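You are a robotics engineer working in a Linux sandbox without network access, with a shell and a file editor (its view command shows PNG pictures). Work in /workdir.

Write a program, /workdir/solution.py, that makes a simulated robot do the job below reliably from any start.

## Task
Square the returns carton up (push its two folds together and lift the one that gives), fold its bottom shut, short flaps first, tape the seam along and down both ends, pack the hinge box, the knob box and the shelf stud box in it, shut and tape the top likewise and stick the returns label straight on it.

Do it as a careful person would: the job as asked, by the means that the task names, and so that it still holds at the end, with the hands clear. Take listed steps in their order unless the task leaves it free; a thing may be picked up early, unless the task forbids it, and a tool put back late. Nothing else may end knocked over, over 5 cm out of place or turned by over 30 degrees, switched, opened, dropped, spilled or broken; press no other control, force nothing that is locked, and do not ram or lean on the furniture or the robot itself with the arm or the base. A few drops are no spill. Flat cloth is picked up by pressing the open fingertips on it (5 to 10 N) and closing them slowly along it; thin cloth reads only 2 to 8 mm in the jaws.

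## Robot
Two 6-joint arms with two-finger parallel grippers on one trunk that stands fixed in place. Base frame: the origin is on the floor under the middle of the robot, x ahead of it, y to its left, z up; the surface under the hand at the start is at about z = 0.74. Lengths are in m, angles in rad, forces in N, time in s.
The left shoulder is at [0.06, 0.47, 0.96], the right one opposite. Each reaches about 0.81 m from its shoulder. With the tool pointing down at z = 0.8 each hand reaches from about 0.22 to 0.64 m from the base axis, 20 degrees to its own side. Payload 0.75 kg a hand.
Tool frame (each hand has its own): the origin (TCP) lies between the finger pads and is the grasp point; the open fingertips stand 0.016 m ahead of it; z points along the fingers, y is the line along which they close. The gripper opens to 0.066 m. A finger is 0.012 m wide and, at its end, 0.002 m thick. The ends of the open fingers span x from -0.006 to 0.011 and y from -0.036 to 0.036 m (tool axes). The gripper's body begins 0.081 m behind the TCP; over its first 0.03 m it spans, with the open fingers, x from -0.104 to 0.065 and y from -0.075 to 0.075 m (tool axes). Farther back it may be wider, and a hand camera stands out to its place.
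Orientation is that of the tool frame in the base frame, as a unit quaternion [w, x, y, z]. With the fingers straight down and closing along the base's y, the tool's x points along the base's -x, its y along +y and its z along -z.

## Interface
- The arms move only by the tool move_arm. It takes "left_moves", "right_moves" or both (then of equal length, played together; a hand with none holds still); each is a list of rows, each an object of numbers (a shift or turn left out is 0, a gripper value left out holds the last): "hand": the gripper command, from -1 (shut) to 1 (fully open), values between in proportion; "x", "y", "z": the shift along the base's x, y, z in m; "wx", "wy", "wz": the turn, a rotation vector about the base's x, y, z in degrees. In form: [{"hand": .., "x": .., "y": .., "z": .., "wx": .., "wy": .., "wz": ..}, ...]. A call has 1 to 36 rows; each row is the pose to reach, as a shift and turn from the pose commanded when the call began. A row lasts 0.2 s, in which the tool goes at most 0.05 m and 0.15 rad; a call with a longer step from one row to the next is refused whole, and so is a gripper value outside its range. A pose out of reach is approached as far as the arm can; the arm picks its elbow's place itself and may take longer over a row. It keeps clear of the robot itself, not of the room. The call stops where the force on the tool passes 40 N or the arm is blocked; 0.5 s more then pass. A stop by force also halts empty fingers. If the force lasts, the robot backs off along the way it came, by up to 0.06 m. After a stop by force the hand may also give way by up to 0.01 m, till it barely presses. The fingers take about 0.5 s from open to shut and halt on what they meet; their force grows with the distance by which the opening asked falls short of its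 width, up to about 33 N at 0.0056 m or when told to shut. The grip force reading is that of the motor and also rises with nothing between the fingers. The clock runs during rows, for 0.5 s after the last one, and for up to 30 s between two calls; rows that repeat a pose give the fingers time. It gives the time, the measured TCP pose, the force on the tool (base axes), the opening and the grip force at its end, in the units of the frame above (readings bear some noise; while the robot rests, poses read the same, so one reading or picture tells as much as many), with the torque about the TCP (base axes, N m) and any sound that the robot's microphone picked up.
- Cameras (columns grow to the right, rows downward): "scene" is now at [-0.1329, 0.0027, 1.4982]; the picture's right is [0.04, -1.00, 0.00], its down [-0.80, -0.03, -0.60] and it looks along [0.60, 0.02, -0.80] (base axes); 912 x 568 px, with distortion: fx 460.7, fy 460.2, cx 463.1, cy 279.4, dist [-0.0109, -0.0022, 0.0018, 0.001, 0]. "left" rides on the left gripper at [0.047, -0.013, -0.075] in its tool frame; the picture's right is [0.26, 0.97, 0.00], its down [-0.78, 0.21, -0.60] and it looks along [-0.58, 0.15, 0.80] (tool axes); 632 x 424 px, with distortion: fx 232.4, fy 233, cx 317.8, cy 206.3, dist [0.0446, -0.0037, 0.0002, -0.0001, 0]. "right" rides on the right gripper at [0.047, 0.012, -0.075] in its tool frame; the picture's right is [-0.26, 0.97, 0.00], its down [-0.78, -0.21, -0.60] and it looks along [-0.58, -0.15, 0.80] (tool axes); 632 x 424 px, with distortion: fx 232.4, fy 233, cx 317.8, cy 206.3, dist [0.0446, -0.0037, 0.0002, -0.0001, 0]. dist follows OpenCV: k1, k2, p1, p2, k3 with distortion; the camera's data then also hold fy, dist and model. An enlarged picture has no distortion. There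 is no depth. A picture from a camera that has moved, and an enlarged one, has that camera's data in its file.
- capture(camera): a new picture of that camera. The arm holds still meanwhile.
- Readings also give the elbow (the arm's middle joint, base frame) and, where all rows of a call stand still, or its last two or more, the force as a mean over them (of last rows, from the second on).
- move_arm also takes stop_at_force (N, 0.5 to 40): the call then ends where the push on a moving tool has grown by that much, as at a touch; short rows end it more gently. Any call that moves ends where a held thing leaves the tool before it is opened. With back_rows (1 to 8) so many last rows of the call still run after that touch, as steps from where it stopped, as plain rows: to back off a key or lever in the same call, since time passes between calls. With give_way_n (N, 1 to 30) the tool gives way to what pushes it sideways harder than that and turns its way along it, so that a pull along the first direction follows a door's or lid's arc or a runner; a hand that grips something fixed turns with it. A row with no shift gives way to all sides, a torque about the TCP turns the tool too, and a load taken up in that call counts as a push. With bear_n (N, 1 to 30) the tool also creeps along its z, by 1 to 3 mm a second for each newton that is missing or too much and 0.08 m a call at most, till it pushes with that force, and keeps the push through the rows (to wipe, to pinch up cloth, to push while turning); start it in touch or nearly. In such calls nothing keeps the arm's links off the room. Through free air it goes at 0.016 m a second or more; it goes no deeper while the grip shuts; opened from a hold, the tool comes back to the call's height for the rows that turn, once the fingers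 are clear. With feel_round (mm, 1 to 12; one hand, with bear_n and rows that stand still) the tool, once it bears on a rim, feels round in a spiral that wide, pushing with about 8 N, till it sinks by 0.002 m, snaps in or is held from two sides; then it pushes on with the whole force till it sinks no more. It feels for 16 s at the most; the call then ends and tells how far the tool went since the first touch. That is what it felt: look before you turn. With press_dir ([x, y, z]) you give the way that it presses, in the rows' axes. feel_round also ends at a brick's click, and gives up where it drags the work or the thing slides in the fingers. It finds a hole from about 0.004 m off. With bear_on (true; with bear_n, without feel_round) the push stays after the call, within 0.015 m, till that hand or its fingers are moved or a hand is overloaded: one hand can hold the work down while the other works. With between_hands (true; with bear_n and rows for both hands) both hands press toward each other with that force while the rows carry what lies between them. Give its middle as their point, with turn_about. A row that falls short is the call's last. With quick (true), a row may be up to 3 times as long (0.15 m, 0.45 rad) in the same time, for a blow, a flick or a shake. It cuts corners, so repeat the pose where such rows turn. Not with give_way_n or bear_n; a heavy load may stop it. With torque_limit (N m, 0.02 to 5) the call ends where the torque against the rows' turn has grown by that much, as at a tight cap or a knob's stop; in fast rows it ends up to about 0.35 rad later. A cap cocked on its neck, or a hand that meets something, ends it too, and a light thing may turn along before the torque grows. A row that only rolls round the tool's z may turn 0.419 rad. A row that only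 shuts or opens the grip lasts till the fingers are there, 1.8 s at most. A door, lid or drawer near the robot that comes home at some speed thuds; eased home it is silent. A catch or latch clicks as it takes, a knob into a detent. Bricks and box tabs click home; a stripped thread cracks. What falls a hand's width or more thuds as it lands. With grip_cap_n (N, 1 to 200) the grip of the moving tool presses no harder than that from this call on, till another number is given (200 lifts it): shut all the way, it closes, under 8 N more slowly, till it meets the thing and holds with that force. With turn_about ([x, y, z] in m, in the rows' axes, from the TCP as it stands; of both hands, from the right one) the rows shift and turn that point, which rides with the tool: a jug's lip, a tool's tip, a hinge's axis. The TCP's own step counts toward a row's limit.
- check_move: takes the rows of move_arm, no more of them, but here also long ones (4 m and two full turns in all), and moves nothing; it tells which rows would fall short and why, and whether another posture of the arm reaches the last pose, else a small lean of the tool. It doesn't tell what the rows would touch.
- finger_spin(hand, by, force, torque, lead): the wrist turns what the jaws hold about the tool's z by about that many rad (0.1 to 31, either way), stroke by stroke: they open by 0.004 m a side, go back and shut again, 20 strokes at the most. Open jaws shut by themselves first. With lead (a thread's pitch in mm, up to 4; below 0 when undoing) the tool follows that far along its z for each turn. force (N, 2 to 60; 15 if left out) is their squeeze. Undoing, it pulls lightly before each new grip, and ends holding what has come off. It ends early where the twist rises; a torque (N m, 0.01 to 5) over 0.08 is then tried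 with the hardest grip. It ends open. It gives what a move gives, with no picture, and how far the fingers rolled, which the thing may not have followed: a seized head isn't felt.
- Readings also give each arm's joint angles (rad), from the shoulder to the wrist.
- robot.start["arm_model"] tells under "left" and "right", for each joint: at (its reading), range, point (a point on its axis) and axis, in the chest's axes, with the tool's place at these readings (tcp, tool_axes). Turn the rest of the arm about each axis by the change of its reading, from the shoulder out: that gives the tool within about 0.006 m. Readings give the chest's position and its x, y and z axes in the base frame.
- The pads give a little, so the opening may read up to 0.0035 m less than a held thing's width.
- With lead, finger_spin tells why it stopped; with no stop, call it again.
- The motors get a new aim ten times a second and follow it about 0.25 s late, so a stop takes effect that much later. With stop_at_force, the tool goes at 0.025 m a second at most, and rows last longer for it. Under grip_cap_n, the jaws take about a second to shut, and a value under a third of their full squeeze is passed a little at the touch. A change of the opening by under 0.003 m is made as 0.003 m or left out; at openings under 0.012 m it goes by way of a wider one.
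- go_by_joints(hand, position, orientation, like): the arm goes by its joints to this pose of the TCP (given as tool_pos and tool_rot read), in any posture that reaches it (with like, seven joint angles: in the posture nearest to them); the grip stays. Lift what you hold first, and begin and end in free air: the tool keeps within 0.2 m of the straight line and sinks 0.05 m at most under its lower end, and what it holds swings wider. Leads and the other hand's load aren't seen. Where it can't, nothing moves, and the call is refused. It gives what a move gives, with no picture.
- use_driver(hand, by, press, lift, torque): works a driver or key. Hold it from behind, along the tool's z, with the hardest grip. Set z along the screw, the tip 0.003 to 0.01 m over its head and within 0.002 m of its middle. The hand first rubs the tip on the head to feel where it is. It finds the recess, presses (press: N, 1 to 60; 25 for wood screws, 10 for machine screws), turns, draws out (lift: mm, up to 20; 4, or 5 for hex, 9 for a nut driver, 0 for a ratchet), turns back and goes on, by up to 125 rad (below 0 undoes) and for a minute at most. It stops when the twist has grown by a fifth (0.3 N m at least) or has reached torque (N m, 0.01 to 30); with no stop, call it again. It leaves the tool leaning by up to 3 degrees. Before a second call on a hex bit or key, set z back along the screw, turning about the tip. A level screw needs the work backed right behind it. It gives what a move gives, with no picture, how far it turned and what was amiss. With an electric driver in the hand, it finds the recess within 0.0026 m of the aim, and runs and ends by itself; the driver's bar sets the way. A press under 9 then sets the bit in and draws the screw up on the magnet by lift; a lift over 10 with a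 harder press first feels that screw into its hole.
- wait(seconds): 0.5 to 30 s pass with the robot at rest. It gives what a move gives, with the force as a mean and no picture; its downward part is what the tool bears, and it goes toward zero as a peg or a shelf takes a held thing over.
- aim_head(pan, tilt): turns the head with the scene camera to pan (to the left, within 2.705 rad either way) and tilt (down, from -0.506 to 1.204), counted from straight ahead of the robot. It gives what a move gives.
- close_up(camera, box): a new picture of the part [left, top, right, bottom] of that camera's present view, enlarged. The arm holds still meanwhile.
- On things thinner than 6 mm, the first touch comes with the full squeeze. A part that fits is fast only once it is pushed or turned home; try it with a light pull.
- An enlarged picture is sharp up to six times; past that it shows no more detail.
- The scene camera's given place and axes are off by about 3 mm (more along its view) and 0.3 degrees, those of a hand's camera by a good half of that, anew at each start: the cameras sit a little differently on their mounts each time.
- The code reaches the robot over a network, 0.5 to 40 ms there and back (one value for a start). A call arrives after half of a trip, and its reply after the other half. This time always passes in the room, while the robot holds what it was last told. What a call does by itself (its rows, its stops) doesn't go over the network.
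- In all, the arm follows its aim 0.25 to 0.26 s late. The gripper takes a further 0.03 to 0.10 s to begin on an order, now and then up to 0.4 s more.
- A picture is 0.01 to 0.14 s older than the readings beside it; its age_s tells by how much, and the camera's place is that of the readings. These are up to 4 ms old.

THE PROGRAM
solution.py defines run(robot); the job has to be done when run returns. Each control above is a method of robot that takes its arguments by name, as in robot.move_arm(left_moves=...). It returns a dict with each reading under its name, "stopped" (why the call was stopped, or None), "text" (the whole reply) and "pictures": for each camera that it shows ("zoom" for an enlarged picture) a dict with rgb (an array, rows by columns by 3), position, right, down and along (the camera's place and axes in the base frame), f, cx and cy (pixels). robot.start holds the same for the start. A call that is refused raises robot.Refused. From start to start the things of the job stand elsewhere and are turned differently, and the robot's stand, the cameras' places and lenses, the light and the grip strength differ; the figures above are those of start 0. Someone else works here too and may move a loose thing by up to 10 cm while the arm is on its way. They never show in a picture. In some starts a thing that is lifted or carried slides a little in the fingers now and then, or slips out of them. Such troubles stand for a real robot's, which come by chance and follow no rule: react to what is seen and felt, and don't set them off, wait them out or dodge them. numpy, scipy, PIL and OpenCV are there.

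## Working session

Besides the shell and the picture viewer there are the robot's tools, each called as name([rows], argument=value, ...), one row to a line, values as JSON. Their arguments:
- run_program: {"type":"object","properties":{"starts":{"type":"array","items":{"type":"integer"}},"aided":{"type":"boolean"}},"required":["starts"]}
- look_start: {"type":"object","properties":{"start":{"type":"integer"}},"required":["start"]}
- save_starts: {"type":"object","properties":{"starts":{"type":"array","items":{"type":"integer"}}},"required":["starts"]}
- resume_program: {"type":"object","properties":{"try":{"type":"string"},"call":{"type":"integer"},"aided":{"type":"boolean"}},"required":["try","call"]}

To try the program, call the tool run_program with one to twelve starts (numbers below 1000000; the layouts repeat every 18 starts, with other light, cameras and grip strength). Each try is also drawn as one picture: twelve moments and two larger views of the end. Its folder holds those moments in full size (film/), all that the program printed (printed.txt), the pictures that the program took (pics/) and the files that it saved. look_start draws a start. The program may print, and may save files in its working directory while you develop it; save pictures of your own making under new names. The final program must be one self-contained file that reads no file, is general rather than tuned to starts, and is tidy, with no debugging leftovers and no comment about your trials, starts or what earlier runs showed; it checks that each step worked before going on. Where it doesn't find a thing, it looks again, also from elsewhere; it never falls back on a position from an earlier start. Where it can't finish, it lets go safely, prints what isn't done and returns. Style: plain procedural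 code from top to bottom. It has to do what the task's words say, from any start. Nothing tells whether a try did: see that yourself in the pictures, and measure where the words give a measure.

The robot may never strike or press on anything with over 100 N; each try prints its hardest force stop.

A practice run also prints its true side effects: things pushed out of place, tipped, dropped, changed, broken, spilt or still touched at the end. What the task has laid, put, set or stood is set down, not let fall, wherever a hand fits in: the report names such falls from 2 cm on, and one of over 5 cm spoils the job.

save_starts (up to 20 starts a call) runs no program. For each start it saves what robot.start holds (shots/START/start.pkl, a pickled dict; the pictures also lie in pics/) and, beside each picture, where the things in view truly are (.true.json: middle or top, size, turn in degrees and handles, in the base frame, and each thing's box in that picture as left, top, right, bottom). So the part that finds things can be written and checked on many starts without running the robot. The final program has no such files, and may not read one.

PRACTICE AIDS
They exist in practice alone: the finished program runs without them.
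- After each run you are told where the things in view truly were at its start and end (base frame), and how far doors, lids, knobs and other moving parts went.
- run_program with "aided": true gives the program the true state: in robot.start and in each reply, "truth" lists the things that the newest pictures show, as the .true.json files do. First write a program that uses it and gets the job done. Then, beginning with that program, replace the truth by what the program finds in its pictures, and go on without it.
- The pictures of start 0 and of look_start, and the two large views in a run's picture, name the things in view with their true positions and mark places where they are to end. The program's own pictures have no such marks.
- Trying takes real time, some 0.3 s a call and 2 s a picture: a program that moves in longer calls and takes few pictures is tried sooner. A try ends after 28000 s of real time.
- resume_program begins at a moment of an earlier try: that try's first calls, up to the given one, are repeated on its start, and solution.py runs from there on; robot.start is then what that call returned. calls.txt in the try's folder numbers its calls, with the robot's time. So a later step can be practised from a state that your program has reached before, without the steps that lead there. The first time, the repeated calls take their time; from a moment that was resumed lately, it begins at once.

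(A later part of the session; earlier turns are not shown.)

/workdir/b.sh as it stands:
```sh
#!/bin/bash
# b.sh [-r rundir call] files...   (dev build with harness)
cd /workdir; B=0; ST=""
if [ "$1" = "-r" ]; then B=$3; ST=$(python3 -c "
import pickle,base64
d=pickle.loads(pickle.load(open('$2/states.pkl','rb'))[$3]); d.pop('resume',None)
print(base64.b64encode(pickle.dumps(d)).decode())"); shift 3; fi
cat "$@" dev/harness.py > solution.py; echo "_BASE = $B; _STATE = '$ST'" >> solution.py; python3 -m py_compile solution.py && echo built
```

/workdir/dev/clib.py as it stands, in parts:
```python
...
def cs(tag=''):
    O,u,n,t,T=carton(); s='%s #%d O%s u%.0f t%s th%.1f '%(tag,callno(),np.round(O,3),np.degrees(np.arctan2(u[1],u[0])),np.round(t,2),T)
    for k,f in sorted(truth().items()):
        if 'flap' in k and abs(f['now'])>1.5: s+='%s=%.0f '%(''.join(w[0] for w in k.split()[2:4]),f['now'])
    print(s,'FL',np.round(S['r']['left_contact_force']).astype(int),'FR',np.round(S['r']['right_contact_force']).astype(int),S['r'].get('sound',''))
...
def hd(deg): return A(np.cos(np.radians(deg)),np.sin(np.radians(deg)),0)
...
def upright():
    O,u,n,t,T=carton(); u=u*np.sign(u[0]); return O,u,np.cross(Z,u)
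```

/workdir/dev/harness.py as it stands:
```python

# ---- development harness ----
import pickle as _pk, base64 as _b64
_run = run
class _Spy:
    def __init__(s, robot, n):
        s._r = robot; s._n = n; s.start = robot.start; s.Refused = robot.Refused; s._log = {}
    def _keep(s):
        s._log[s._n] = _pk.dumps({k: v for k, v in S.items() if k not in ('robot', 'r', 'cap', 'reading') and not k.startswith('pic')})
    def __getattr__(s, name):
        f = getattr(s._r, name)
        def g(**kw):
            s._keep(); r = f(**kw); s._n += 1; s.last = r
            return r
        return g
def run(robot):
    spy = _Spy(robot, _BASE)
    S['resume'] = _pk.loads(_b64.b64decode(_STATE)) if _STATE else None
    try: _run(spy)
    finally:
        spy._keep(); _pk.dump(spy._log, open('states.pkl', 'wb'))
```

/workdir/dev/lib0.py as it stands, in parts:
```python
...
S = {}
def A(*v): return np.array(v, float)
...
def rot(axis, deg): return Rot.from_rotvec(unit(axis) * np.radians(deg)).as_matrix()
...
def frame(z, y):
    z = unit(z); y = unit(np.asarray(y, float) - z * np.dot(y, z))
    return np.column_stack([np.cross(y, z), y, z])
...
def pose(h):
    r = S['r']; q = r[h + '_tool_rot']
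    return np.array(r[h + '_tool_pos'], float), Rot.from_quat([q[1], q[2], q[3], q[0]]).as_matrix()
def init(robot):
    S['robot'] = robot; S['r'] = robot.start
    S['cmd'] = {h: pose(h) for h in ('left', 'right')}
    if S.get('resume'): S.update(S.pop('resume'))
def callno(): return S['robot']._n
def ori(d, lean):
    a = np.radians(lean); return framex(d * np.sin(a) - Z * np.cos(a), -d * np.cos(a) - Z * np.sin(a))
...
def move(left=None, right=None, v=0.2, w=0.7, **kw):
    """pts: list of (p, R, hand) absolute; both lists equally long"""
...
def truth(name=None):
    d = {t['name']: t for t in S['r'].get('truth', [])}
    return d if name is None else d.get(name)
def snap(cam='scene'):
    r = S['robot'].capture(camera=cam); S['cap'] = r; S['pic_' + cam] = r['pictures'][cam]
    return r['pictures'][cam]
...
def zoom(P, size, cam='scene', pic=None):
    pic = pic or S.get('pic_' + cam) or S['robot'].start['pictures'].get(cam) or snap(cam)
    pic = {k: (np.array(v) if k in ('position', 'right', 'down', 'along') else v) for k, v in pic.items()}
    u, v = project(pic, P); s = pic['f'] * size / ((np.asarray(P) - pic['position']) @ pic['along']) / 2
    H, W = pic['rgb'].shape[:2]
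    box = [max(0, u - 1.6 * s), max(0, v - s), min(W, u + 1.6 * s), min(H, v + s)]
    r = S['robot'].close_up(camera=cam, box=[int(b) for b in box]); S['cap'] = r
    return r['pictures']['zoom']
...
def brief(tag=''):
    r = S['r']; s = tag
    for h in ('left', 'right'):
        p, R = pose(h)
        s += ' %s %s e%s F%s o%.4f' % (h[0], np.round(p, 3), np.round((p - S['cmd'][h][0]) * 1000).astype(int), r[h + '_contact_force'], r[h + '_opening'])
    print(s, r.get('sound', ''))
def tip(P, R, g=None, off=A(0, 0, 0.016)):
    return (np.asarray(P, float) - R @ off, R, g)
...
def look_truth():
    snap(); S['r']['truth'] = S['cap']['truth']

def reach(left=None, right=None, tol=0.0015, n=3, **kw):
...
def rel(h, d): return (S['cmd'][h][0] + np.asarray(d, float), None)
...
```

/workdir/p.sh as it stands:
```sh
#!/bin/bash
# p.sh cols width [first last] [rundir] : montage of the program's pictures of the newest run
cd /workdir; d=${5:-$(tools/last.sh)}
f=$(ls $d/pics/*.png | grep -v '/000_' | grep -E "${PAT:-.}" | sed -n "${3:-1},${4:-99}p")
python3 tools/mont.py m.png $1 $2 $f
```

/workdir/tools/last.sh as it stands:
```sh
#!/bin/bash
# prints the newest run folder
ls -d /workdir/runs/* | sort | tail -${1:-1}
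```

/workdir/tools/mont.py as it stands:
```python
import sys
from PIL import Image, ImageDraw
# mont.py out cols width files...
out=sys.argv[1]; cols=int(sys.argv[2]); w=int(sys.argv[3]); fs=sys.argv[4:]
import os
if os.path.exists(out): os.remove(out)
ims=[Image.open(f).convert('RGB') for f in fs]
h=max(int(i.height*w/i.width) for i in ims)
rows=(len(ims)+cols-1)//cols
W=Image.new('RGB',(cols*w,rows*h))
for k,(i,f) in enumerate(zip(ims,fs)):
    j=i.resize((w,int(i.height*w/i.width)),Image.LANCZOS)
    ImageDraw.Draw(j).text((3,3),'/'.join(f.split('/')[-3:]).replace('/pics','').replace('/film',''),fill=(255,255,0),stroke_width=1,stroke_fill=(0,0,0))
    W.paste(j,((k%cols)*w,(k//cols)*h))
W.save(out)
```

resume_program(try="runs/057_start0", call=362, aided=true)

```text
start 0: the program ran to its end; ended at 634 s after 55 calls; force stops 0; side effects: none; picture: runs/060_start0/film.png
truly, at the start (base frame, m): returns carton middle [0.375, -0.132, 0.742], turned -90.0 degrees; hinge box middle [0.338, 0.208, 0.759], turned -56.0 degrees; returns carton inside top [0.331, -0.133, 0.818], turned -90.0 degrees; knob box middle [0.325, 0.058, 0.759], turned 24.0 degrees; shelf stud box middle [0.531, 0.038, 0.754], turned 117.0 degrees; returns label middle [0.523, 0.204, 0.815], turned -117.0 degrees; returns carton left wall middle [0.375, -0.097, 0.748], turned to 2.0 degrees (shut 90.0, open 0.0); returns carton left bottom flap middle [0.29, -0.098, 0.748], turned to 0.0 degrees (shut 90.0, open 0.0); returns carton front bottom flap middle [0.287, -0.133, 0.742], turned to 0.0 degrees (shut 90.0, open 0.0); label feeder middle [0.546, 0.193, 0.777], turned -117.0 degrees; returns carton left top flap middle [0.46, -0.097, 0.748], turned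 to 0.0 degrees (shut 90.0, open 0.0); returns carton front top flap middle [0.464, -0.132, 0.742], turned to 0.0 degrees (shut 90.0, open 0.0); returns carton back wall middle [0.376, -0.282, 0.751], turned to 178.0 degrees (shut 90.0, open 0.0); returns carton back bottom flap middle [0.288, -0.283, 0.751], turned to 0.0 degrees (shut 90.0, open 0.0); returns carton back top flap middle [0.465, -0.282, 0.751], turned to 0.0 degrees (shut 90.0, open 0.0)
truly, at the end (base frame, m): returns carton middle [0.397, -0.086, 0.792], turned -176.0 degrees; returns label middle [0.523, 0.204, 0.815], turned -117.0 degrees; blue tape gun middle [0.5, -0.539, 0.769], turned 15.0 degrees; returns carton back wall middle [0.379, 0.067, 0.792], turned to 92.5 degrees (shut 90.0, open 0.0); returns carton back top flap middle [0.382, 0.029, 0.843], turned to 90.3 degrees (shut 90.0, open 0.0)
truly, parts that move: returns carton left wall turns from 90 (shut) to 0 (open) degrees: 2 at the start, 2 to 87.5 on the way, 87.5 at the end; returns carton left bottom flap turns from 90 (shut) to 0 (open) degrees: 0 at the start, 0 to 89.7 on the way, 89.7 at the end; returns carton front bottom flap turns from 90 (shut) to 0 (open) degrees: 0 at the start, 0 to 90 on the way, 90 at the end; returns carton left top flap turns from 90 (shut) to 0 (open) degrees: 0 at the start, 0 to 90 on the way, 90 at the end; returns carton front top flap turns from 90 (shut) to 0 (open) degrees: 0 at the start, 0 to 90.3 on the way, 90.3 at the end; returns carton back wall turns from 90 (shut) to 0 (open) degrees: 178 at the start, 92.5 to 178 on the way, 92.5 at the end; returns carton back bottom flap turns from 90 (shut) to 0 (open) degrees: 0 at the start, 0 to 0 on the way, 0 at the end; returns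 carton back top flap turns from 90 (shut) to 0 (open) degrees: 0 at the start, 0 to 90.3 on the way, 90.3 at the end
at l [ 0.346 -0.019  0.859] e[2 0 8] F[-1.6, 1.4, 5.9] o0.0332 r [ 0.462 -0.566  0.766] e[-1  3  8] F[0.8, 0.1, 1.6] o0.0460 
grip #371 roller [ 0.647 -0.556  0.769] tilt -132 side 90 head -119 slip [-0.  1.  0.] F [1.9, -0.3, 3.1] 0.0218 
32.5
rolled #372 roller [ 0.638 -0.577  0.758] tilt 27 side 27 head -10 slip [2. 2. 1.] F [-4.1, 2.1, -2.4] 0.0218 
up #373 roller [ 0.588 -0.526  0.824] tilt 43 side 3 head -27 slip [2. 2. 1.] F [2.4, -2.0, -5.6] 0.0218 
pre u -0.097 n -0.005 z 0.864 tilt 61 [-0.7, -0.2, -5.3] [  3.   1. -24.] slip [2. 1. 0.] 0.0218 [ 0.388 -0.01 ] 
press u -0.106 n 0.003 z 0.855 tilt 58 [0.6, 0.5, 5.1] [ 3.  0. 14.] slip [2. 1. 0.] 0.0218 [ 0.388 -0.01 ] 
pull u -0.060 n -0.005 z 0.856 tilt 54 [5.6, 1.5, 4.7] [16. -5.  7.] slip [ 2.  2. -3.] 0.0224 [ 0.388 -0.01 ] 
 #387 O[ 0.388 -0.01   0.792] u-176 t[-0. -0.  1.] th87.5 bt=90 fb=90 ft=90 lt=90 rt=90  FL [ 0  1 17] FR [3 2 4] 
over #408 roller [ 0.589 -0.536  0.829] tilt 45 side 0 head -30 slip [1. 2. 3.] F [-1.8, 1.9, -2.6] 0.022 
nose #409 roller [ 0.647 -0.59   0.761] tilt 27 side 23 head -11 slip [0. 5. 1.] F [-3.1, 1.3, -2.2] 0.0216 
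down #410 roller [ 0.65  -0.553  0.769] tilt 63 side 87 head 76 slip [ 0.  3. -1.] F [3.3, -1.9, -4.3] 0.0216 
open #411 roller [ 0.65  -0.551  0.769] tilt -15 side 90 head 0 slip [ 1.  1. -2.] F [3.1, -2.0, -2.2] 0.0428 
{'name': 'blue tape gun', 'centre': [0.5, -0.539, 0.769], 'size': [0.307, 0.125, 0.058], 'yaw': 15.0, 'tilt': 0, 'foot_top_z': [0.74, 0.798], 'handles': [[0.414, -0.58, 0.769]]} None
1 (array([ 0.5595,  0.4983,  0.    ,  2.2742,  0.1216, -0.6801, -1.6214]), np.float64(0.3075854255800098)) (array([ 1.3684,  0.775 ,  0.    ,  1.529 , -1.3162,  1.1898,  0.6545]), np.float64(0.4764987660709482))
-1 (array([ 0.5595,  0.4983,  0.    ,  2.2742,  0.1216, -0.6801,  1.5202]), np.float64(0.3075854255800098)) (array([ 1.3684,  0.775 ,  0.    ,  1.529 , -1.3162,  1.1898, -2.4871]), np.float64(0.4764987660709482))
```

```bash
cd /workdir && tail -2 runs/060_start0/calls.txt; cat >> dev/clib.py <<'E'
def pinch_rot(d,p,sg):
    p=np.radians(p); return frame(d*np.cos(p)-Z*np.sin(p),sg*(d*np.sin(p)+Z*np.cos(p)))
def lb(tag=''):
    b=truth('returns label'); r=S['r']
    print(tag,'#%d'%callno(),b and (b['centre'],b['yaw'],b['tilt'],b['foot_top_z']),np.round(pose('left')[0],3),r['left_contact_force'],r['left_opening'],r.get('sound',''))
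E
cat > dev/e40.py <<'E'
def run(robot):
    init(robot); look_truth()
    b=truth('returns label'); d=hd(b['yaw']+90); E=A(*b['centre'])-d*0.057; R=pinch_rot(d,25,1)
    move(left=[(E-d*0.06+Z*0.16,ori(d,30),0.4),(E-d*0.06+Z*0.09,R)]); reach(left=tip(E-d*0.02+Z*0.006,R,0.4)); lb('pre'); snap('left'); zoom(E,0.15,pic=snap())
    move(left=rel('left',d*0.036-Z*0.008),v=0.05); lb('in'); snap('left'); zoom(E,0.15,pic=snap())
    move(left=[(None,None,-1)]*4,grip_cap_n=200); lb('shut'); snap('left'); zoom(E,0.15,pic=snap())
    move(left=rel('left',-d*0.02+Z*0.03),v=0.04); lb('lift')
    move(left=rel('left',-d*0.03+Z*0.07),v=0.06); lb('lift'); snap('left'); zoom(E+Z*0.08,0.2,pic=snap())
E
./b.sh -r runs/060_start0 417 dev/lib0.py dev/clib.py dev/glib.py dev/e40.py
```

```text
416 634.0 s close_up
417 634.1 s capture
built
```

resume_program(try="runs/060_start0", call=417, aided=true)

```text
start 0: the program ran to its end; ended at 648 s after 21 calls; force stops 0; side effects: rt label is still touched; picture: runs/061_start0/film.png
truly, at the start (base frame, m): returns carton middle [0.375, -0.132, 0.742], turned -90.0 degrees; hinge box middle [0.338, 0.208, 0.759], turned -56.0 degrees; returns carton inside top [0.331, -0.133, 0.818], turned -90.0 degrees; knob box middle [0.325, 0.058, 0.759], turned 24.0 degrees; shelf stud box middle [0.531, 0.038, 0.754], turned 117.0 degrees; returns label middle [0.523, 0.204, 0.815], turned -117.0 degrees; returns carton left wall middle [0.375, -0.097, 0.748], turned to 2.0 degrees (shut 90.0, open 0.0); returns carton left bottom flap middle [0.29, -0.098, 0.748], turned to 0.0 degrees (shut 90.0, open 0.0); returns carton front bottom flap middle [0.287, -0.133, 0.742], turned to 0.0 degrees (shut 90.0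, open 0.0); label feeder middle [0.546, 0.193, 0.777], turned -117.0 degrees; returns carton left top flap middle [0.46, -0.097, 0.748], turned to 0.0 degrees (shut 90.0, open 0.0); returns carton front top flap middle [0.464, -0.132, 0.742], turned to 0.0 degrees (shut 90.0, open 0.0); returns carton back wall middle [0.376, -0.282, 0.751], turned to 178.0 degrees (shut 90.0, open 0.0); returns carton back bottom flap middle [0.288, -0.283, 0.751], turned to 0.0 degrees (shut 90.0, open 0.0); returns carton back top flap middle [0.465, -0.282, 0.751], turned to 0.0 degrees (shut 90.0, open 0.0)
truly, at the end (base frame, m): returns carton middle [0.397, -0.086, 0.792], turned -176.0 degrees; shelf stud box middle [0.531, 0.038, 0.754], turned 116.0 degrees; returns label middle [0.48, 0.231, 0.896], turned -117.0 degrees; blue tape gun middle [0.496, -0.539, 0.769], turned 12.0 degrees; label feeder middle [0.547, 0.192, 0.777], turned -117.0 degrees; returns carton back wall middle [0.379, 0.067, 0.792], turned to 92.5 degrees (shut 90.0, open 0.0); returns carton back top flap middle [0.382, 0.029, 0.843], turned to 90.3 degrees (shut 90.0, open 0.0); returns carton left top flap middle [0.462, -0.005, 0.839], turned to 90.0 degrees (shut 90.0, open 0.0); returns carton left wall middle [0.499, -0.001, 0.792], turned to 87.5 degrees (shut 90.0, open 0.0); returns carton back bottom flap middle [0.382, 0.029, 0.742], turned to 90.0 degrees (shut 90.0, open 0.0); returns carton right top flap middle [0.314, -0.013, 0.839], turned to 90.0 degrees (shut 90.0, open 0.0); returns carton front top flap middle [0.394, -0.048, 0.843], turned to 90.3 degrees (shut 90.0, open 0.0); returns carton right wall middle [0.276, -0.017, 0.792], turned to 87.5 degrees (shut 90.0,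 open 0.0)
truly, parts that move: returns carton left wall turns from 90 (shut) to 0 (open) degrees: 2 at the start, 2 to 87.5 on the way, 87.5 at the end; returns carton left bottom flap turns from 90 (shut) to 0 (open) degrees: 0 at the start, 0 to 89.7 on the way, 89.7 at the end; returns carton front bottom flap turns from 90 (shut) to 0 (open) degrees: 0 at the start, 0 to 90 on the way, 90 at the end; returns carton left top flap turns from 90 (shut) to 0 (open) degrees: 0 at the start, 0 to 90 on the way, 90 at the end; returns carton front top flap turns from 90 (shut) to 0 (open) degrees: 0 at the start, 0 to 90.3 on the way, 90.3 at the end; returns carton back wall turns from 90 (shut) to 0 (open) degrees: 178 at the start, 92.5 to 178 on the way, 92.5 at the end; returns carton back bottom flap turns from 90 (shut) to 0 (open) degrees: 0 at the start, 0 to 90 on the way, 90 at the end; returns carton back top flap turns from 90 (shut) to 0 (open) degrees: 0 at the start, 0 to 90.3 on the way, 90.3 at the end
pre #422 ([0.523, 0.204, 0.815], -117.0, 0, [0.814, 0.816]) [0.442 0.246 0.827] [-1.4, 1.0, 1.4] 0.0462 
in #426 ([0.523, 0.204, 0.815], -117.0, 0, [0.814, 0.816]) [0.472 0.226 0.82 ] [-2.0, 1.2, 2.0] 0.0462 
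shut #430 ([0.526, 0.203, 0.823], -118.0, 0, [0.815, 0.831]) [0.473 0.226 0.82 ] [-3.0, 0.6, 2.5] 0.0002 
lift #434 ([0.512, 0.213, 0.836], -118.0, 21, [0.815, 0.856]) [0.461 0.234 0.845] [1.4, -0.7, -3.2] 0.0002 
lift #435 ([0.481, 0.231, 0.897], -117.0, 36, [0.865, 0.929]) [0.435 0.25  0.917] [2.5, -1.2, -2.0] 0.0002
```

```bash
cd /workdir && rm -f m.png; PAT='left|zoom' ./p.sh 3 560
```

```text
(no output)
```

View /workdir/m.png

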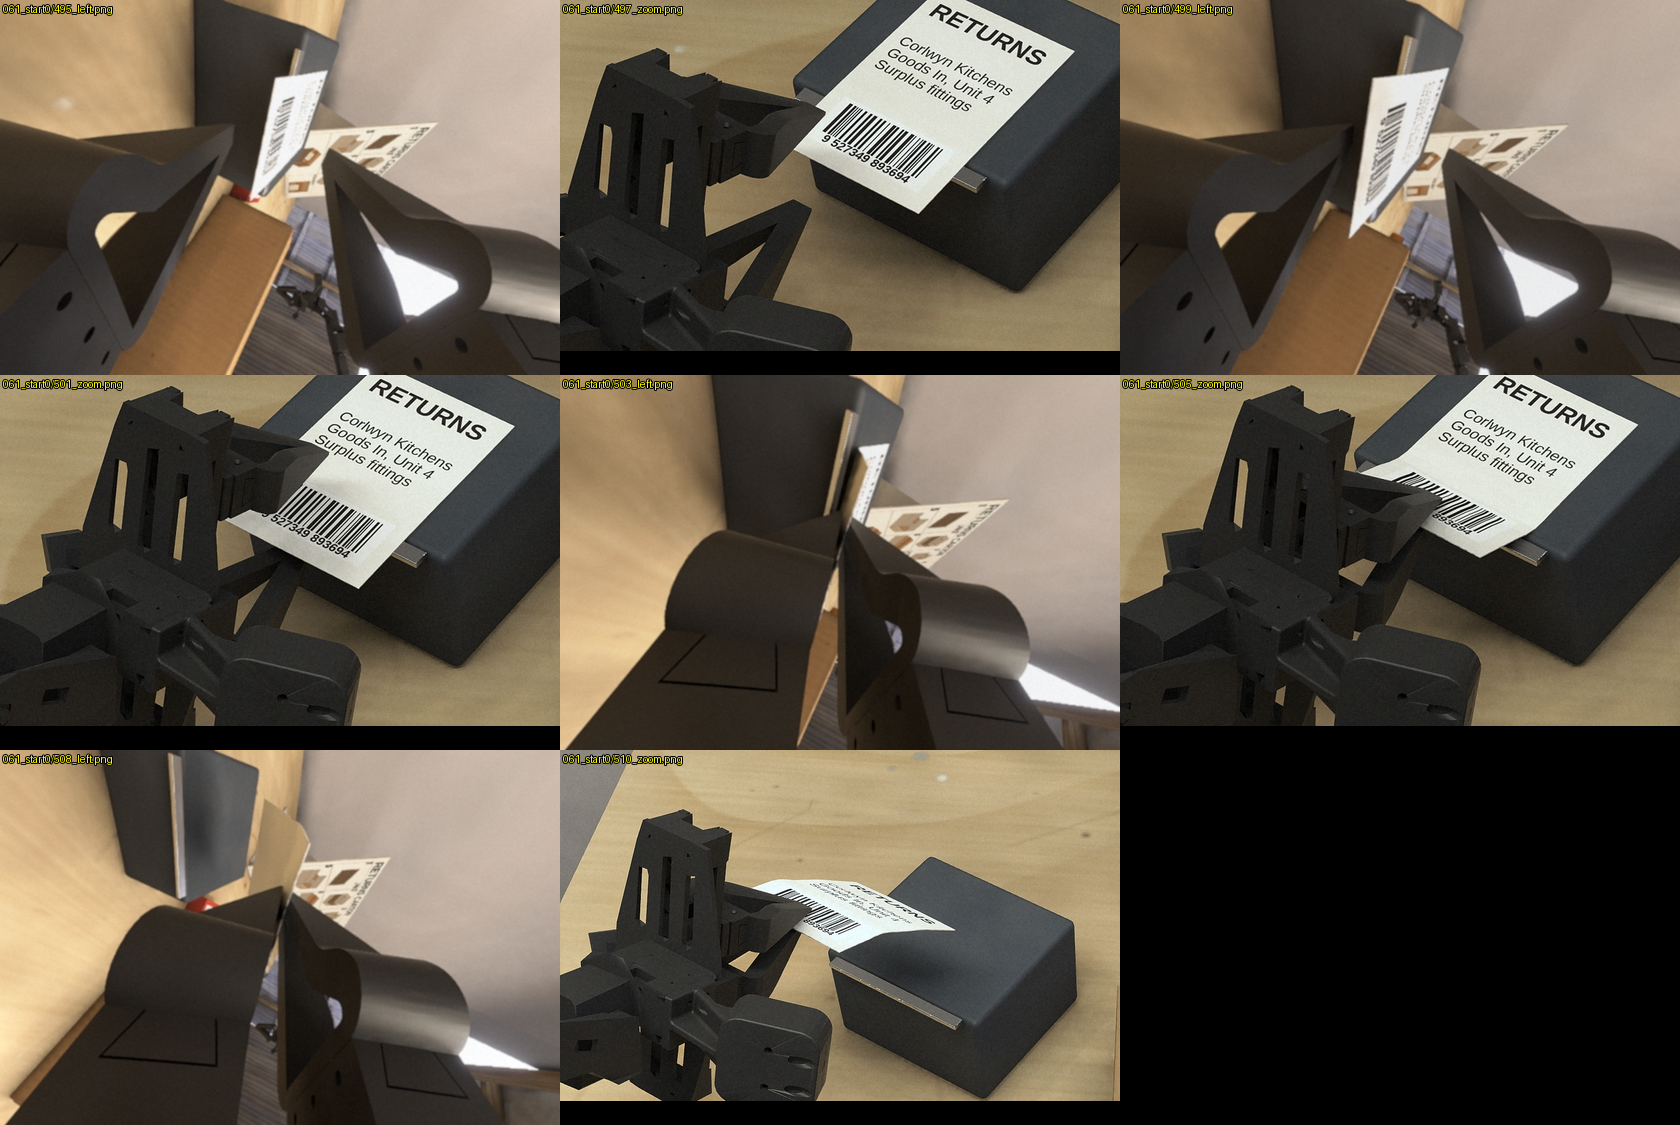

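```bash
cd /workdir && cat > dev/e41.py <<'E'
def run(robot):
    init(robot); look_truth(); O,u,n=upright(); top=O[2]+0.055; C=A(O[0],O[1],top)+n*0.03
    R=pinch_rot(u,20,1); P=C-u*0.055
    move(left=[(A(0.40,0.15,0.95),R),(P+Z*0.085,R)],v=0.15); look_truth(); lb('over'); b=truth('returns label')
    e=(C-A(*b['centre']))*A(1,1,0); print(e,b['yaw']); R=rot(Z,np.degrees(np.arctan2(u[1],u[0]))-90-b['yaw'])@R
    move(left=(S['cmd']['left'][0]+e,R)); look_truth(); lb('fixed'); zoom(C,0.2)
    for dz in (0.02,0.02,0.015,0.015):
        move(left=rel('left',-Z*dz),v=0.04); lb('down')
    zoom(C,0.2,pic=snap())
    move(left=[(None,None,-0.6)]*3); lb('open'); zoom(C,0.2,pic=snap())
    move(left=rel('left',-u*0.035+Z*0.005),v=0.04); lb('back'); zoom(C,0.2,pic=snap())
    move(left=rel('left',Z*0.06),v=0.06); lb('up'); zoom(C,0.2,pic=snap())
E
./b.sh -r runs/061_start0 438 dev/lib0.py dev/clib.py dev/glib.py dev/e41.py
```

```text
built
```

resume_program(try="runs/061_start0", call=438, aided=true)

```text
start 0: the program ran to its end; ended at 660 s after 21 calls; force stops 0; side effects: rt label is still touched; picture: runs/062_start0/film.png
truly, at the start (base frame, m): returns carton middle [0.375, -0.132, 0.742], turned -90.0 degrees; hinge box middle [0.338, 0.208, 0.759], turned -56.0 degrees; returns carton inside top [0.331, -0.133, 0.818], turned -90.0 degrees; knob box middle [0.325, 0.058, 0.759], turned 24.0 degrees; shelf stud box middle [0.531, 0.038, 0.754], turned 117.0 degrees; returns label middle [0.523, 0.204, 0.815], turned -117.0 degrees; returns carton left wall middle [0.375, -0.097, 0.748], turned to 2.0 degrees (shut 90.0, open 0.0); returns carton left bottom flap middle [0.29, -0.098, 0.748], turned to 0.0 degrees (shut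 90.0, open 0.0); returns carton front bottom flap middle [0.287, -0.133, 0.742], turned to 0.0 degrees (shut 90.0, open 0.0); label feeder middle [0.546, 0.193, 0.777], turned -117.0 degrees; returns carton left top flap middle [0.46, -0.097, 0.748], turned to 0.0 degrees (shut 90.0, open 0.0); returns carton front top flap middle [0.464, -0.132, 0.742], turned to 0.0 degrees (shut 90.0, open 0.0); returns carton back wall middle [0.376, -0.282, 0.751], turned to 178.0 degrees (shut 90.0, open 0.0); returns carton back bottom flap middle [0.288, -0.283, 0.751], turned to 0.0 degrees (shut 90.0, open 0.0); returns carton back top flap middle [0.465, -0.282, 0.751], turned to 0.0 degrees (shut 90.0, open 0.0)
truly, at the end (base frame, m): returns carton middle [0.397, -0.086, 0.792], turned -176.0 degrees; returns label middle [0.352, 0.019, 0.884], turned -86.0 degrees; returns carton right top flap middle [0.314, -0.013, 0.839], turned to 90.0 degrees (shut 90.0, open 0.0); returns carton back top flap middle [0.382, 0.029, 0.843], turned to 90.3 degrees (shut 90.0, open 0.0); blue tape gun middle [0.496, -0.539, 0.769], turned 12.0 degrees; returns carton front top flap middle [0.394, -0.048, 0.843], turned to 90.3 degrees (shut 90.0, open 0.0); returns carton right wall middle [0.276, -0.017, 0.792], turned to 87.5 degrees (shut 90.0, open 0.0); returns carton back wall middle [0.379, 0.067, 0.792], turned to 92.5 degrees (shut 90.0, open 0.0); returns carton left top flap middle [0.462, -0.005, 0.839], turned to 90.0 degrees (shut 90.0, open 0.0); returns carton back bottom flap middle [0.382, 0.029, 0.742], turned to 90.0 degrees (shut 90.0, open 0.0); returns carton left wall middle [0.499, -0.001, 0.792], turned to 87.5 degrees (shut 90.0, open 0.0); label feeder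 middle [0.547, 0.192, 0.777], turned -117.0 degrees
truly, parts that move: returns carton left wall turns from 90 (shut) to 0 (open) degrees: 2 at the start, 2 to 87.5 on the way, 87.5 at the end; returns carton left bottom flap turns from 90 (shut) to 0 (open) degrees: 0 at the start, 0 to 0 on the way, 0 at the end; returns carton front bottom flap turns from 90 (shut) to 0 (open) degrees: 0 at the start, 0 to 0 on the way, 0 at the end; returns carton left top flap turns from 90 (shut) to 0 (open) degrees: 0 at the start, 0 to 90 on the way, 90 at the end; returns carton front top flap turns from 90 (shut) to 0 (open) degrees: 0 at the start, 0 to 90.3 on the way, 90.3 at the end; returns carton back wall turns from 90 (shut) to 0 (open) degrees: 178 at the start, 92.5 to 178 on the way, 92.5 at the end; returns carton back bottom flap turns from 90 (shut) to 0 (open) degrees: 0 at the start, 0 to 90 on the way, 90 at the end; returns carton back top flap turns from 90 (shut) to 0 (open) degrees: 0 at the start, 0 to 90.3 on the way, 90.3 at the end
over #441 ([0.384, 0.029, 0.905], -86.0, 35, [0.873, 0.936]) [0.334 0.019 0.93 ] [-0.8, 4.8, 0.7] 0.0002 
[ 0.0023 -0.0088 -0.    ] -86.0
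fixed #443 ([0.387, 0.021, 0.905], -86.0, 34, [0.874, 0.936]) [0.335 0.011 0.93 ] [-0.9, 4.4, 1.1] 0.0002 
down #445 ([0.386, 0.021, 0.887], -86.0, 35, [0.856, 0.919]) [0.335 0.01  0.913] [-0.6, 2.7, 1.9] 0.0002 
down #446 ([0.389, 0.02, 0.873], -86.0, 30, [0.844, 0.901]) [0.335 0.009 0.895] [-0.2, 0.9, 1.6] 0.0002 
down #447 ([0.392, 0.019, 0.865], -86.0, 22, [0.844, 0.886]) [0.335 0.009 0.88 ] [0.1, 1.5, 2.2] 0.0002 
down #448 ([0.394, 0.02, 0.857], -86.0, 12, [0.844, 0.87]) [0.335 0.01  0.864] [-0.2, 0.8, 1.5] 0.0002 
open #451 ([0.392, 0.019, 0.854], -86.0, 9, [0.844, 0.863]) [0.335 0.009 0.864] [0.0, 1.5, 1.2] 0.0132 
back #454 ([0.36, 0.016, 0.853], -86.0, 8, [0.844, 0.862]) [0.303 0.006 0.862] [0.4, -4.7, -1.0] 0.0132 
up #457 ([0.352, 0.019, 0.885], -86.0, 32, [0.854, 0.915]) [0.302 0.008 0.914] [0.4, 0.1, -2.3] 0.0132
```

```bash
cd /workdir && rm -f m.png; PAT='zoom' ./p.sh 3 560
```

```text
(no output)
```

View /workdir/m.png

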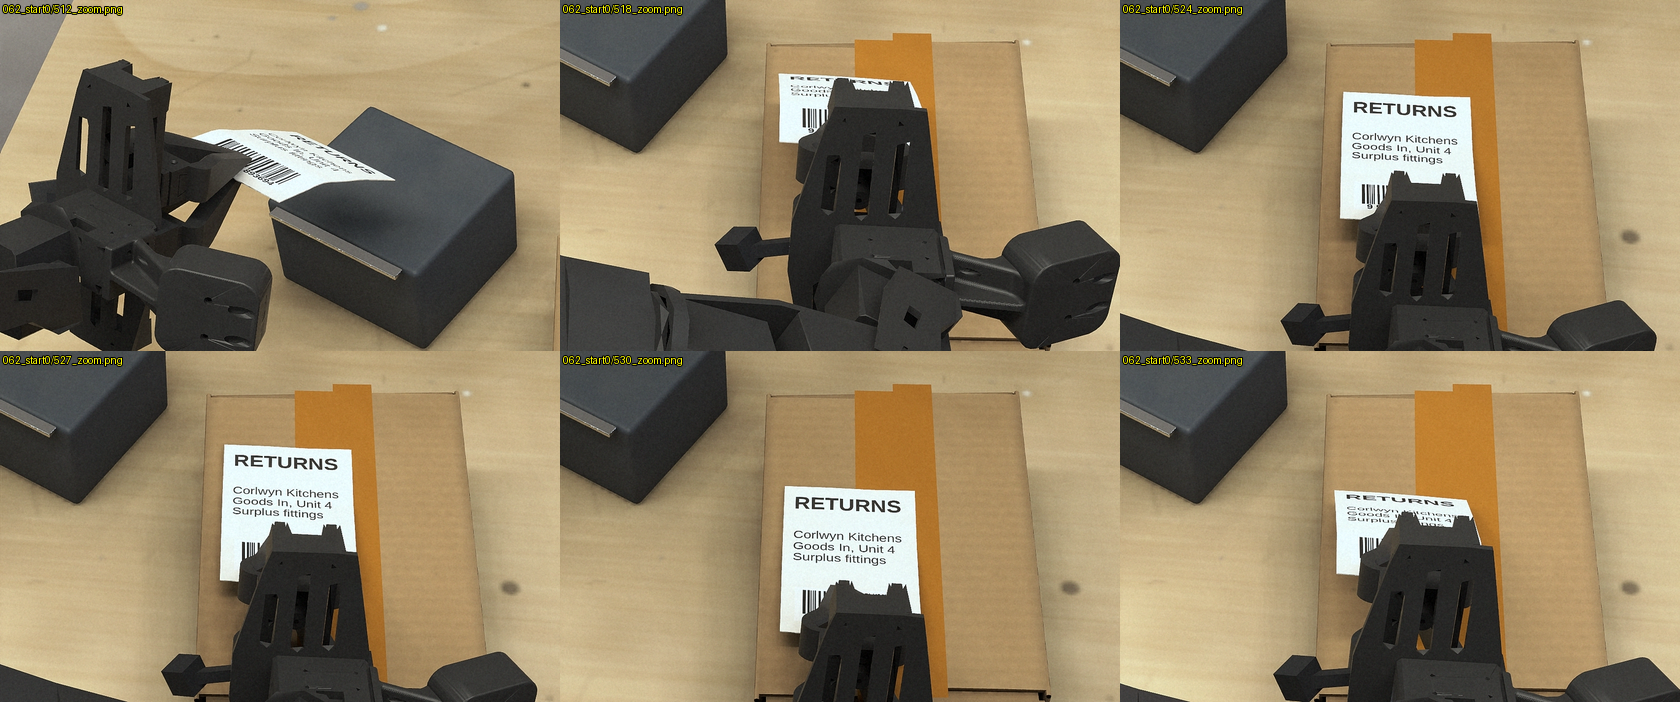

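```bash
cd /workdir && cat > dev/e42.py <<'E'
def run(robot):
    init(robot); look_truth(); O,u,n=upright(); top=O[2]+0.055; C=A(O[0],O[1],top)+n*0.03
    R=pinch_rot(u,20,1); P=C-u*0.055; Rr=ori(n,30); E=A(0.011,0,0.016)
    move(left=[(A(0.40,0.15,0.95),R),(P+Z*0.085,R)],right=[(A(0.45,-0.3,0.98),ori(hd(50),20)),tip(C+u*0.04-n*0.12+Z*0.08,Rr,-1,E)],v=0.15); look_truth(); lb('over'); b=truth('returns label')
    e=(C-u*0.006-A(*b['centre']))*A(1,1,0); R=rot(Z,np.degrees(np.arctan2(u[1],u[0]))-90-b['yaw'])@R
    move(left=(S['cmd']['left'][0]+e,R)); move(left=rel('left',-Z*0.074),v=0.05); lb('down')
    reach(right=[tip(C+u*0.04+Z*0.05,Rr,-1,E),tip(C+u*0.04+Z*0.025,Rr,-1,E)]); move(right=rel('right',-Z*0.04),v=0.05); lb('press'); brief()
    move(left=[(None,None,-0.6)]*3); lb('open'); zoom(C,0.2,pic=snap())
    for k in range(3): move(left=rel('left',-u*0.018),v=0.04); lb('back')
    zoom(C,0.2,pic=snap())
    move(left=rel('left',Z*0.06),v=0.06); lb('up'); move(left=rel('left',n*0.2)); move(right=rel('right',Z*0.04)); lb('free'); zoom(C,0.2,pic=snap())
    for s in (0.02,0,-0.02,-0.043):
        reach(right=tip(C+u*s+Z*0.025,Rr,-1,E),n=1); move(right=rel('right',-Z*0.04),v=0.06); move(right=rel('right',Z*0.04)); lb('dab')
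    move(right=rel('right',Z*0.04-n*0.1)); zoom(C,0.2,pic=snap()); cs()
E
./b.sh -r runs/061_start0 438 dev/lib0.py dev/clib.py dev/glib.py dev/e42.py
```

```text
built
```

resume_program(try="runs/061_start0", call=438, aided=true)

```text
start 0: the program crashed; ended at 664 s after 15 calls; force stops 0; side effects: rt label is still touched; rt carton back top is still touched; picture: runs/063_start0/film.png
truly, at the start (base frame, m): returns carton middle [0.375, -0.132, 0.742], turned -90.0 degrees; hinge box middle [0.338, 0.208, 0.759], turned -56.0 degrees; returns carton inside top [0.331, -0.133, 0.818], turned -90.0 degrees; knob box middle [0.325, 0.058, 0.759], turned 24.0 degrees; shelf stud box middle [0.531, 0.038, 0.754], turned 117.0 degrees; returns label middle [0.523, 0.204, 0.815], turned -117.0 degrees; returns carton left wall middle [0.375, -0.097, 0.748], turned to 2.0 degrees (shut 90.0, open 0.0); returns carton left bottom flap middle [0.29, -0.098, 0.748], turned to 0.0 degrees (shut 90.0, open 0.0); returns carton front bottom flap middle [0.287, -0.133, 0.742], turned to 0.0 degrees (shut 90.0, open 0.0); label feeder middle [0.546, 0.193, 0.777], turned -117.0 degrees; returns carton left top flap middle [0.46, -0.097, 0.748], turned to 0.0 degrees (shut 90.0, open 0.0); returns carton front top flap middle [0.464, -0.132, 0.742], turned to 0.0 degrees (shut 90.0, open 0.0); returns carton back wall middle [0.376, -0.282, 0.751], turned to 178.0 degrees (shut 90.0, open 0.0); returns carton back bottom flap middle [0.288, -0.283, 0.751], turned to 0.0 degrees (shut 90.0, open 0.0); returns carton back top flap middle [0.465, -0.282, 0.751], turned to 0.0 degrees (shut 90.0, open 0.0)
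truly, at the end (base frame, m): returns carton middle [0.397, -0.086, 0.792], turned -176.0 degrees; shelf stud box middle [0.531, 0.038, 0.754], turned 116.0 degrees; returns label middle [0.386, 0.02, 0.846], turned -85.0 degrees; returns carton right top flap middle [0.314, -0.013, 0.839], turned to 90.0 degrees (shut 90.0, open 0.0); returns carton back top flap middle [0.382, 0.029, 0.843], turned to 90.3 degrees (shut 90.0, open 0.0); returns carton left top flap middle [0.462, -0.005, 0.839], turned to 90.0 degrees (shut 90.0, open 0.0); returns carton front top flap middle [0.394, -0.048, 0.843], turned to 90.3 degrees (shut 90.0, open 0.0); returns carton right wall middle [0.276, -0.017, 0.792], turned to 87.5 degrees (shut 90.0, open 0.0); returns carton back wall middle [0.379, 0.067, 0.792], turned to 92.5 degrees (shut 90.0, open 0.0); returns carton left wall middle [0.499, -0.001, 0.792], turned to 87.5 degrees (shut 90.0, open 0.0); returns carton back bottom flap middle [0.382, 0.029, 0.742], turned to 90.0 degrees (shut 90.0, open 0.0); label feeder middle [0.547, 0.192, 0.777], turned -117.0 degrees; leaflet middle [0.803, -0.18, 0.873], turned -82.0 degrees
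truly, parts that move: returns carton left wall turns from 90 (shut) to 0 (open) degrees: 2 at the start, 2 to 87.5 on the way, 87.5 at the end; returns carton left bottom flap turns from 90 (shut) to 0 (open) degrees: 0 at the start, 0 to 0 on the way, 0 at the end; returns carton front bottom flap turns from 90 (shut) to 0 (open) degrees: 0 at the start, 0 to 0 on the way, 0 at the end; returns carton left top flap turns from 90 (shut) to 0 (open) degrees: 0 at the start, 0 to 90 on the way, 90 at the end; returns carton front top flap turns from 90 (shut) to 0 (open) degrees: 0 at the start, 0 to 90.3 on the way, 90.3 at the end; returns carton back wall turns from 90 (shut) to 0 (open) degrees: 178 at the start, 92.5 to 178 on the way, 92.5 at the end; returns carton back bottom flap turns from 90 (shut) to 0 (open) degrees: 0 at the start, 0 to 90 on the way, 90 at the end; returns carton back top flap turns from 90 (shut) to 0 (open) degrees: 0 at the start, 0 to 90.3 on the way, 90.3 at the end
over #441 ([0.386, 0.03, 0.909], -86.0, 34, [0.877, 0.941]) [0.334 0.02  0.933] [-0.6, 5.1, 0.7] 0.0002 
down #443 ([0.389, 0.02, 0.856], -86.0, 10, [0.844, 0.868]) [0.328 0.01  0.86 ] [0.2, 2.1, 0.9] 0.0002 
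press #448 ([0.388, 0.02, 0.856], -86.0, 11, [0.844, 0.867]) [0.328 0.01  0.86 ] [-0.5, 3.1, 0.9] 0.0002 
 l [0.328 0.01  0.86 ] e[2 4 2] F[-0.5, 3.1, 0.9] o0.0002 r [0.428 0.026 0.866] e[ 2 -1  9] F[0.1, -2.5, 7.5] o0.0000 
open #449 ([0.387, 0.02, 0.852], -85.0, 10, [0.844, 0.86]) [0.329 0.01  0.862] [-1.1, 5.9, 5.9] 0.0126 
back #452 ([0.387, 0.02, 0.85], -85.0, 3, [0.844, 0.856]) [0.314 0.007 0.862] [1.4, -1.0, 2.5] 0.0128 
Traceback (most recent call last):
  File "solution.py", line 309, in run
    try: _run(spy)
         ~~~~^^^^^
  File "solution.py", line 285, in run
    for k in range(3): move(left=rel('left',-u*0.018),v=0.04); lb('back')
                       ~~~~^^^^^^^^^^^^^^^^^^^^^^^^^^^^^^^^^^
  File "solution.py", line 65, in move
    if 'short' in r['text'] or 'reach' in r['text']: raise RuntimeError([l for l in r['text'].split('\n') if 'short' in l or 'reach' in l])
                                                     ^^^^^^^^^^^^^^^^^^^^^^^^^^^^^^^^^^^^^^^^^^^^^^^^^^^^^^^^^^^^^^^^^^^^^^^^^^^^^^^^^^^^^^
RuntimeError: ["left hand out of reach, approached as far as the arm can: row 3 (row 3: the arm would meet the robot's body; short by 0.003 m and 0.0 rad)"]
```

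```bash
cd /workdir && python3 - <<'E'
s=open('dev/e42.py').read()
s=s.replace("for k in range(3): move(left=rel('left',-u*0.018),v=0.04); lb('back')","for k in range(3): move(left=(S['cmd']['left'][0]-u*0.014+Z*0.003,rot(n,5)@S['cmd']['left'][1]),v=0.04); lb('back')")
open('dev/e42.py','w').write(s)
E
./b.sh -r runs/061_start0 438 dev/lib0.py dev/clib.py dev/glib.py dev/e42.py
```

```text
built
```

resume_program(try="runs/061_start0", call=438, aided=true)

```text
start 0: the program ran to its end; ended at 684 s after 42 calls; force stops 0; side effects: none; picture: runs/064_start0/film.png
truly, at the start (base frame, m): returns carton middle [0.375, -0.132, 0.742], turned -90.0 degrees; hinge box middle [0.338, 0.208, 0.759], turned -56.0 degrees; returns carton inside top [0.331, -0.133, 0.818], turned -90.0 degrees; knob box middle [0.325, 0.058, 0.759], turned 24.0 degrees; shelf stud box middle [0.531, 0.038, 0.754], turned 117.0 degrees; returns label middle [0.523, 0.204, 0.815], turned -117.0 degrees; returns carton left wall middle [0.375, -0.097, 0.748], turned to 2.0 degrees (shut 90.0, open 0.0); returns carton left bottom flap middle [0.29, -0.098, 0.748], turned to 0.0 degrees (shut 90.0, open 0.0); returns carton front bottom flap middle [0.287, -0.133, 0.742], turned to 0.0 degrees (shut 90.0, open 0.0); label feeder middle [0.546, 0.193, 0.777], turned -117.0 degrees; returns carton left top flap middle [0.46, -0.097, 0.748], turned to 0.0 degrees (shut 90.0, open 0.0); returns carton front top flap middle [0.464, -0.132, 0.742], turned to 0.0 degrees (shut 90.0, open 0.0); returns carton back wall middle [0.376, -0.282, 0.751], turned to 178.0 degrees (shut 90.0, open 0.0); returns carton back bottom flap middle [0.288, -0.283, 0.751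], turned to 0.0 degrees (shut 90.0, open 0.0); returns carton back top flap middle [0.465, -0.282, 0.751], turned to 0.0 degrees (shut 90.0, open 0.0)
truly, at the end (base frame, m): returns carton middle [0.397, -0.086, 0.792], turned -176.0 degrees; shelf stud box middle [0.531, 0.038, 0.754], turned 116.0 degrees; returns label middle [0.389, 0.022, 0.845], turned -85.0 degrees; returns carton front top flap middle [0.394, -0.047, 0.843], turned to 90.3 degrees (shut 90.0, open 0.0); returns carton right top flap middle [0.314, -0.013, 0.839], turned to 90.0 degrees (shut 90.0, open 0.0); returns carton back top flap middle [0.382, 0.029, 0.843], turned to 90.3 degrees (shut 90.0, open 0.0); returns carton left top flap middle [0.461, -0.005, 0.839], turned to 90.0 degrees (shut 90.0, open 0.0); returns carton right wall middle [0.276, -0.017, 0.792], turned to 87.5 degrees (shut 90.0, open 0.0); returns carton back wall middle [0.379, 0.067, 0.792], turned to 92.5 degrees (shut 90.0, open 0.0); returns carton left wall middle [0.499, -0.001, 0.792], turned to 87.5 degrees (shut 90.0, open 0.0); returns carton back bottom flap middle [0.382, 0.029, 0.742], turned to 90.0 degrees (shut 90.0, open 0.0); label feeder middle [0.547, 0.192, 0.777], turned -117.0 degrees
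truly, parts that move: returns carton left wall turns from 90 (shut) to 0 (open) degrees: 2 at the start, 2 to 87.5 on the way, 87.5 at the end; returns carton left bottom flap turns from 90 (shut) to 0 (open) degrees: 0 at the start, 0 to 0 on the way, 0 at the end; returns carton front bottom flap turns from 90 (shut) to 0 (open) degrees: 0 at the start, 0 to 0 on the way, 0 at the end; returns carton left top flap turns from 90 (shut) to 0 (open) degrees: 0 at the start, 0 to 90.1 on the way, 90 at the end; returns carton front top flap turns from 90 (shut) to 0 (open) degrees: 0 at the start, 0 to 90.3 on the way, 90.3 at the end; returns carton back wall turns from 90 (shut) to 0 (open) degrees: 178 at the start, 92.5 to 178 on the way, 92.5 at the end; returns carton back bottom flap turns from 90 (shut) to 0 (open) degrees: 0 at the start, 0 to 90 on the way, 90 at the end; returns carton back top flap turns from 90 (shut) to 0 (open) degrees: 0 at the start, 0 to 90.3 on the way, 90.3 at the end
over #441 ([0.385, 0.029, 0.908], -87.0, 35, [0.876, 0.941]) [0.334 0.02  0.933] [-0.6, 4.9, 0.7] 0.0002 
down #443 ([0.39, 0.022, 0.856], -85.0, 9, [0.844, 0.867]) [0.329 0.011 0.86 ] [-0.4, 3.0, 1.6] 0.0002 
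press #448 ([0.39, 0.022, 0.855], -85.0, 9, [0.844, 0.866]) [0.329 0.011 0.86 ] [0.1, 2.8, 2.0] 0.0002 
 l [0.329 0.011 0.86 ] e[2 4 2] F[0.1, 2.8, 2.0] o0.0002 r [0.427 0.026 0.866] e[ 3 -1 13] F[-0.3, -2.9, 12.9] o0.0000 
open #449 ([0.39, 0.022, 0.854], -85.0, 3, [0.844, 0.863]) [0.33  0.011 0.862] [0.3, 5.1, 4.6] 0.0124 
back #452 ([0.389, 0.022, 0.849], -85.0, 3, [0.844, 0.854]) [0.321 0.01  0.859] [2.5, -3.0, 0.7] 0.0126 
back #453 ([0.389, 0.022, 0.847], -85.0, 3, [0.844, 0.85]) [0.307 0.009 0.859] [1.8, -3.6, 0.2] 0.0128 
back #454 ([0.389, 0.022, 0.847], -85.0, 3, [0.844, 0.85]) [0.292 0.009 0.861] [1.7, -2.3, 0.1] 0.0128 
up #457 ([0.389, 0.022, 0.847], -85.0, 3, [0.844, 0.85]) [0.287 0.008 0.914] [-0.3, 0.6, -2.0] 0.0132 
free #459 ([0.389, 0.022, 0.845], -85.0, 0, [0.844, 0.845]) [0.27 0.2  0.93] [-0.3, -2.3, -0.4] 0.0132 
dab #465 ([0.389, 0.022, 0.845], -85.0, 0, [0.844, 0.845]) [0.27 0.2  0.93] [-0.4, -2.3, -0.7] 0.0132 
dab #469 ([0.389, 0.022, 0.845], -85.0, 0, [0.844, 0.845]) [0.27 0.2  0.93] [-0.1, -3.5, -0.7] 0.0132 
dab #473 ([0.389, 0.022, 0.845], -85.0, 0, [0.844, 0.845]) [0.27 0.2  0.93] [0.1, -2.3, -0.9] 0.0132 
dab #477 ([0.389, 0.022, 0.845], -85.0, 0, [0.844, 0.845]) [0.27 0.2  0.93] [0.6, -3.2, -0.9] 0.0132 
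 #480 O[ 0.388 -0.01   0.792] u-176 t[-0. -0.  1.] th87.5 bb=90 bt=90 ft=90 lt=90 rt=90  FL [ 0 -2 -1] FR [4 4 0]
```

```bash
cd /workdir
rm -f m.png; PAT='zoom' ./p.sh 2 700 2 5
```

```text
(no output)
```

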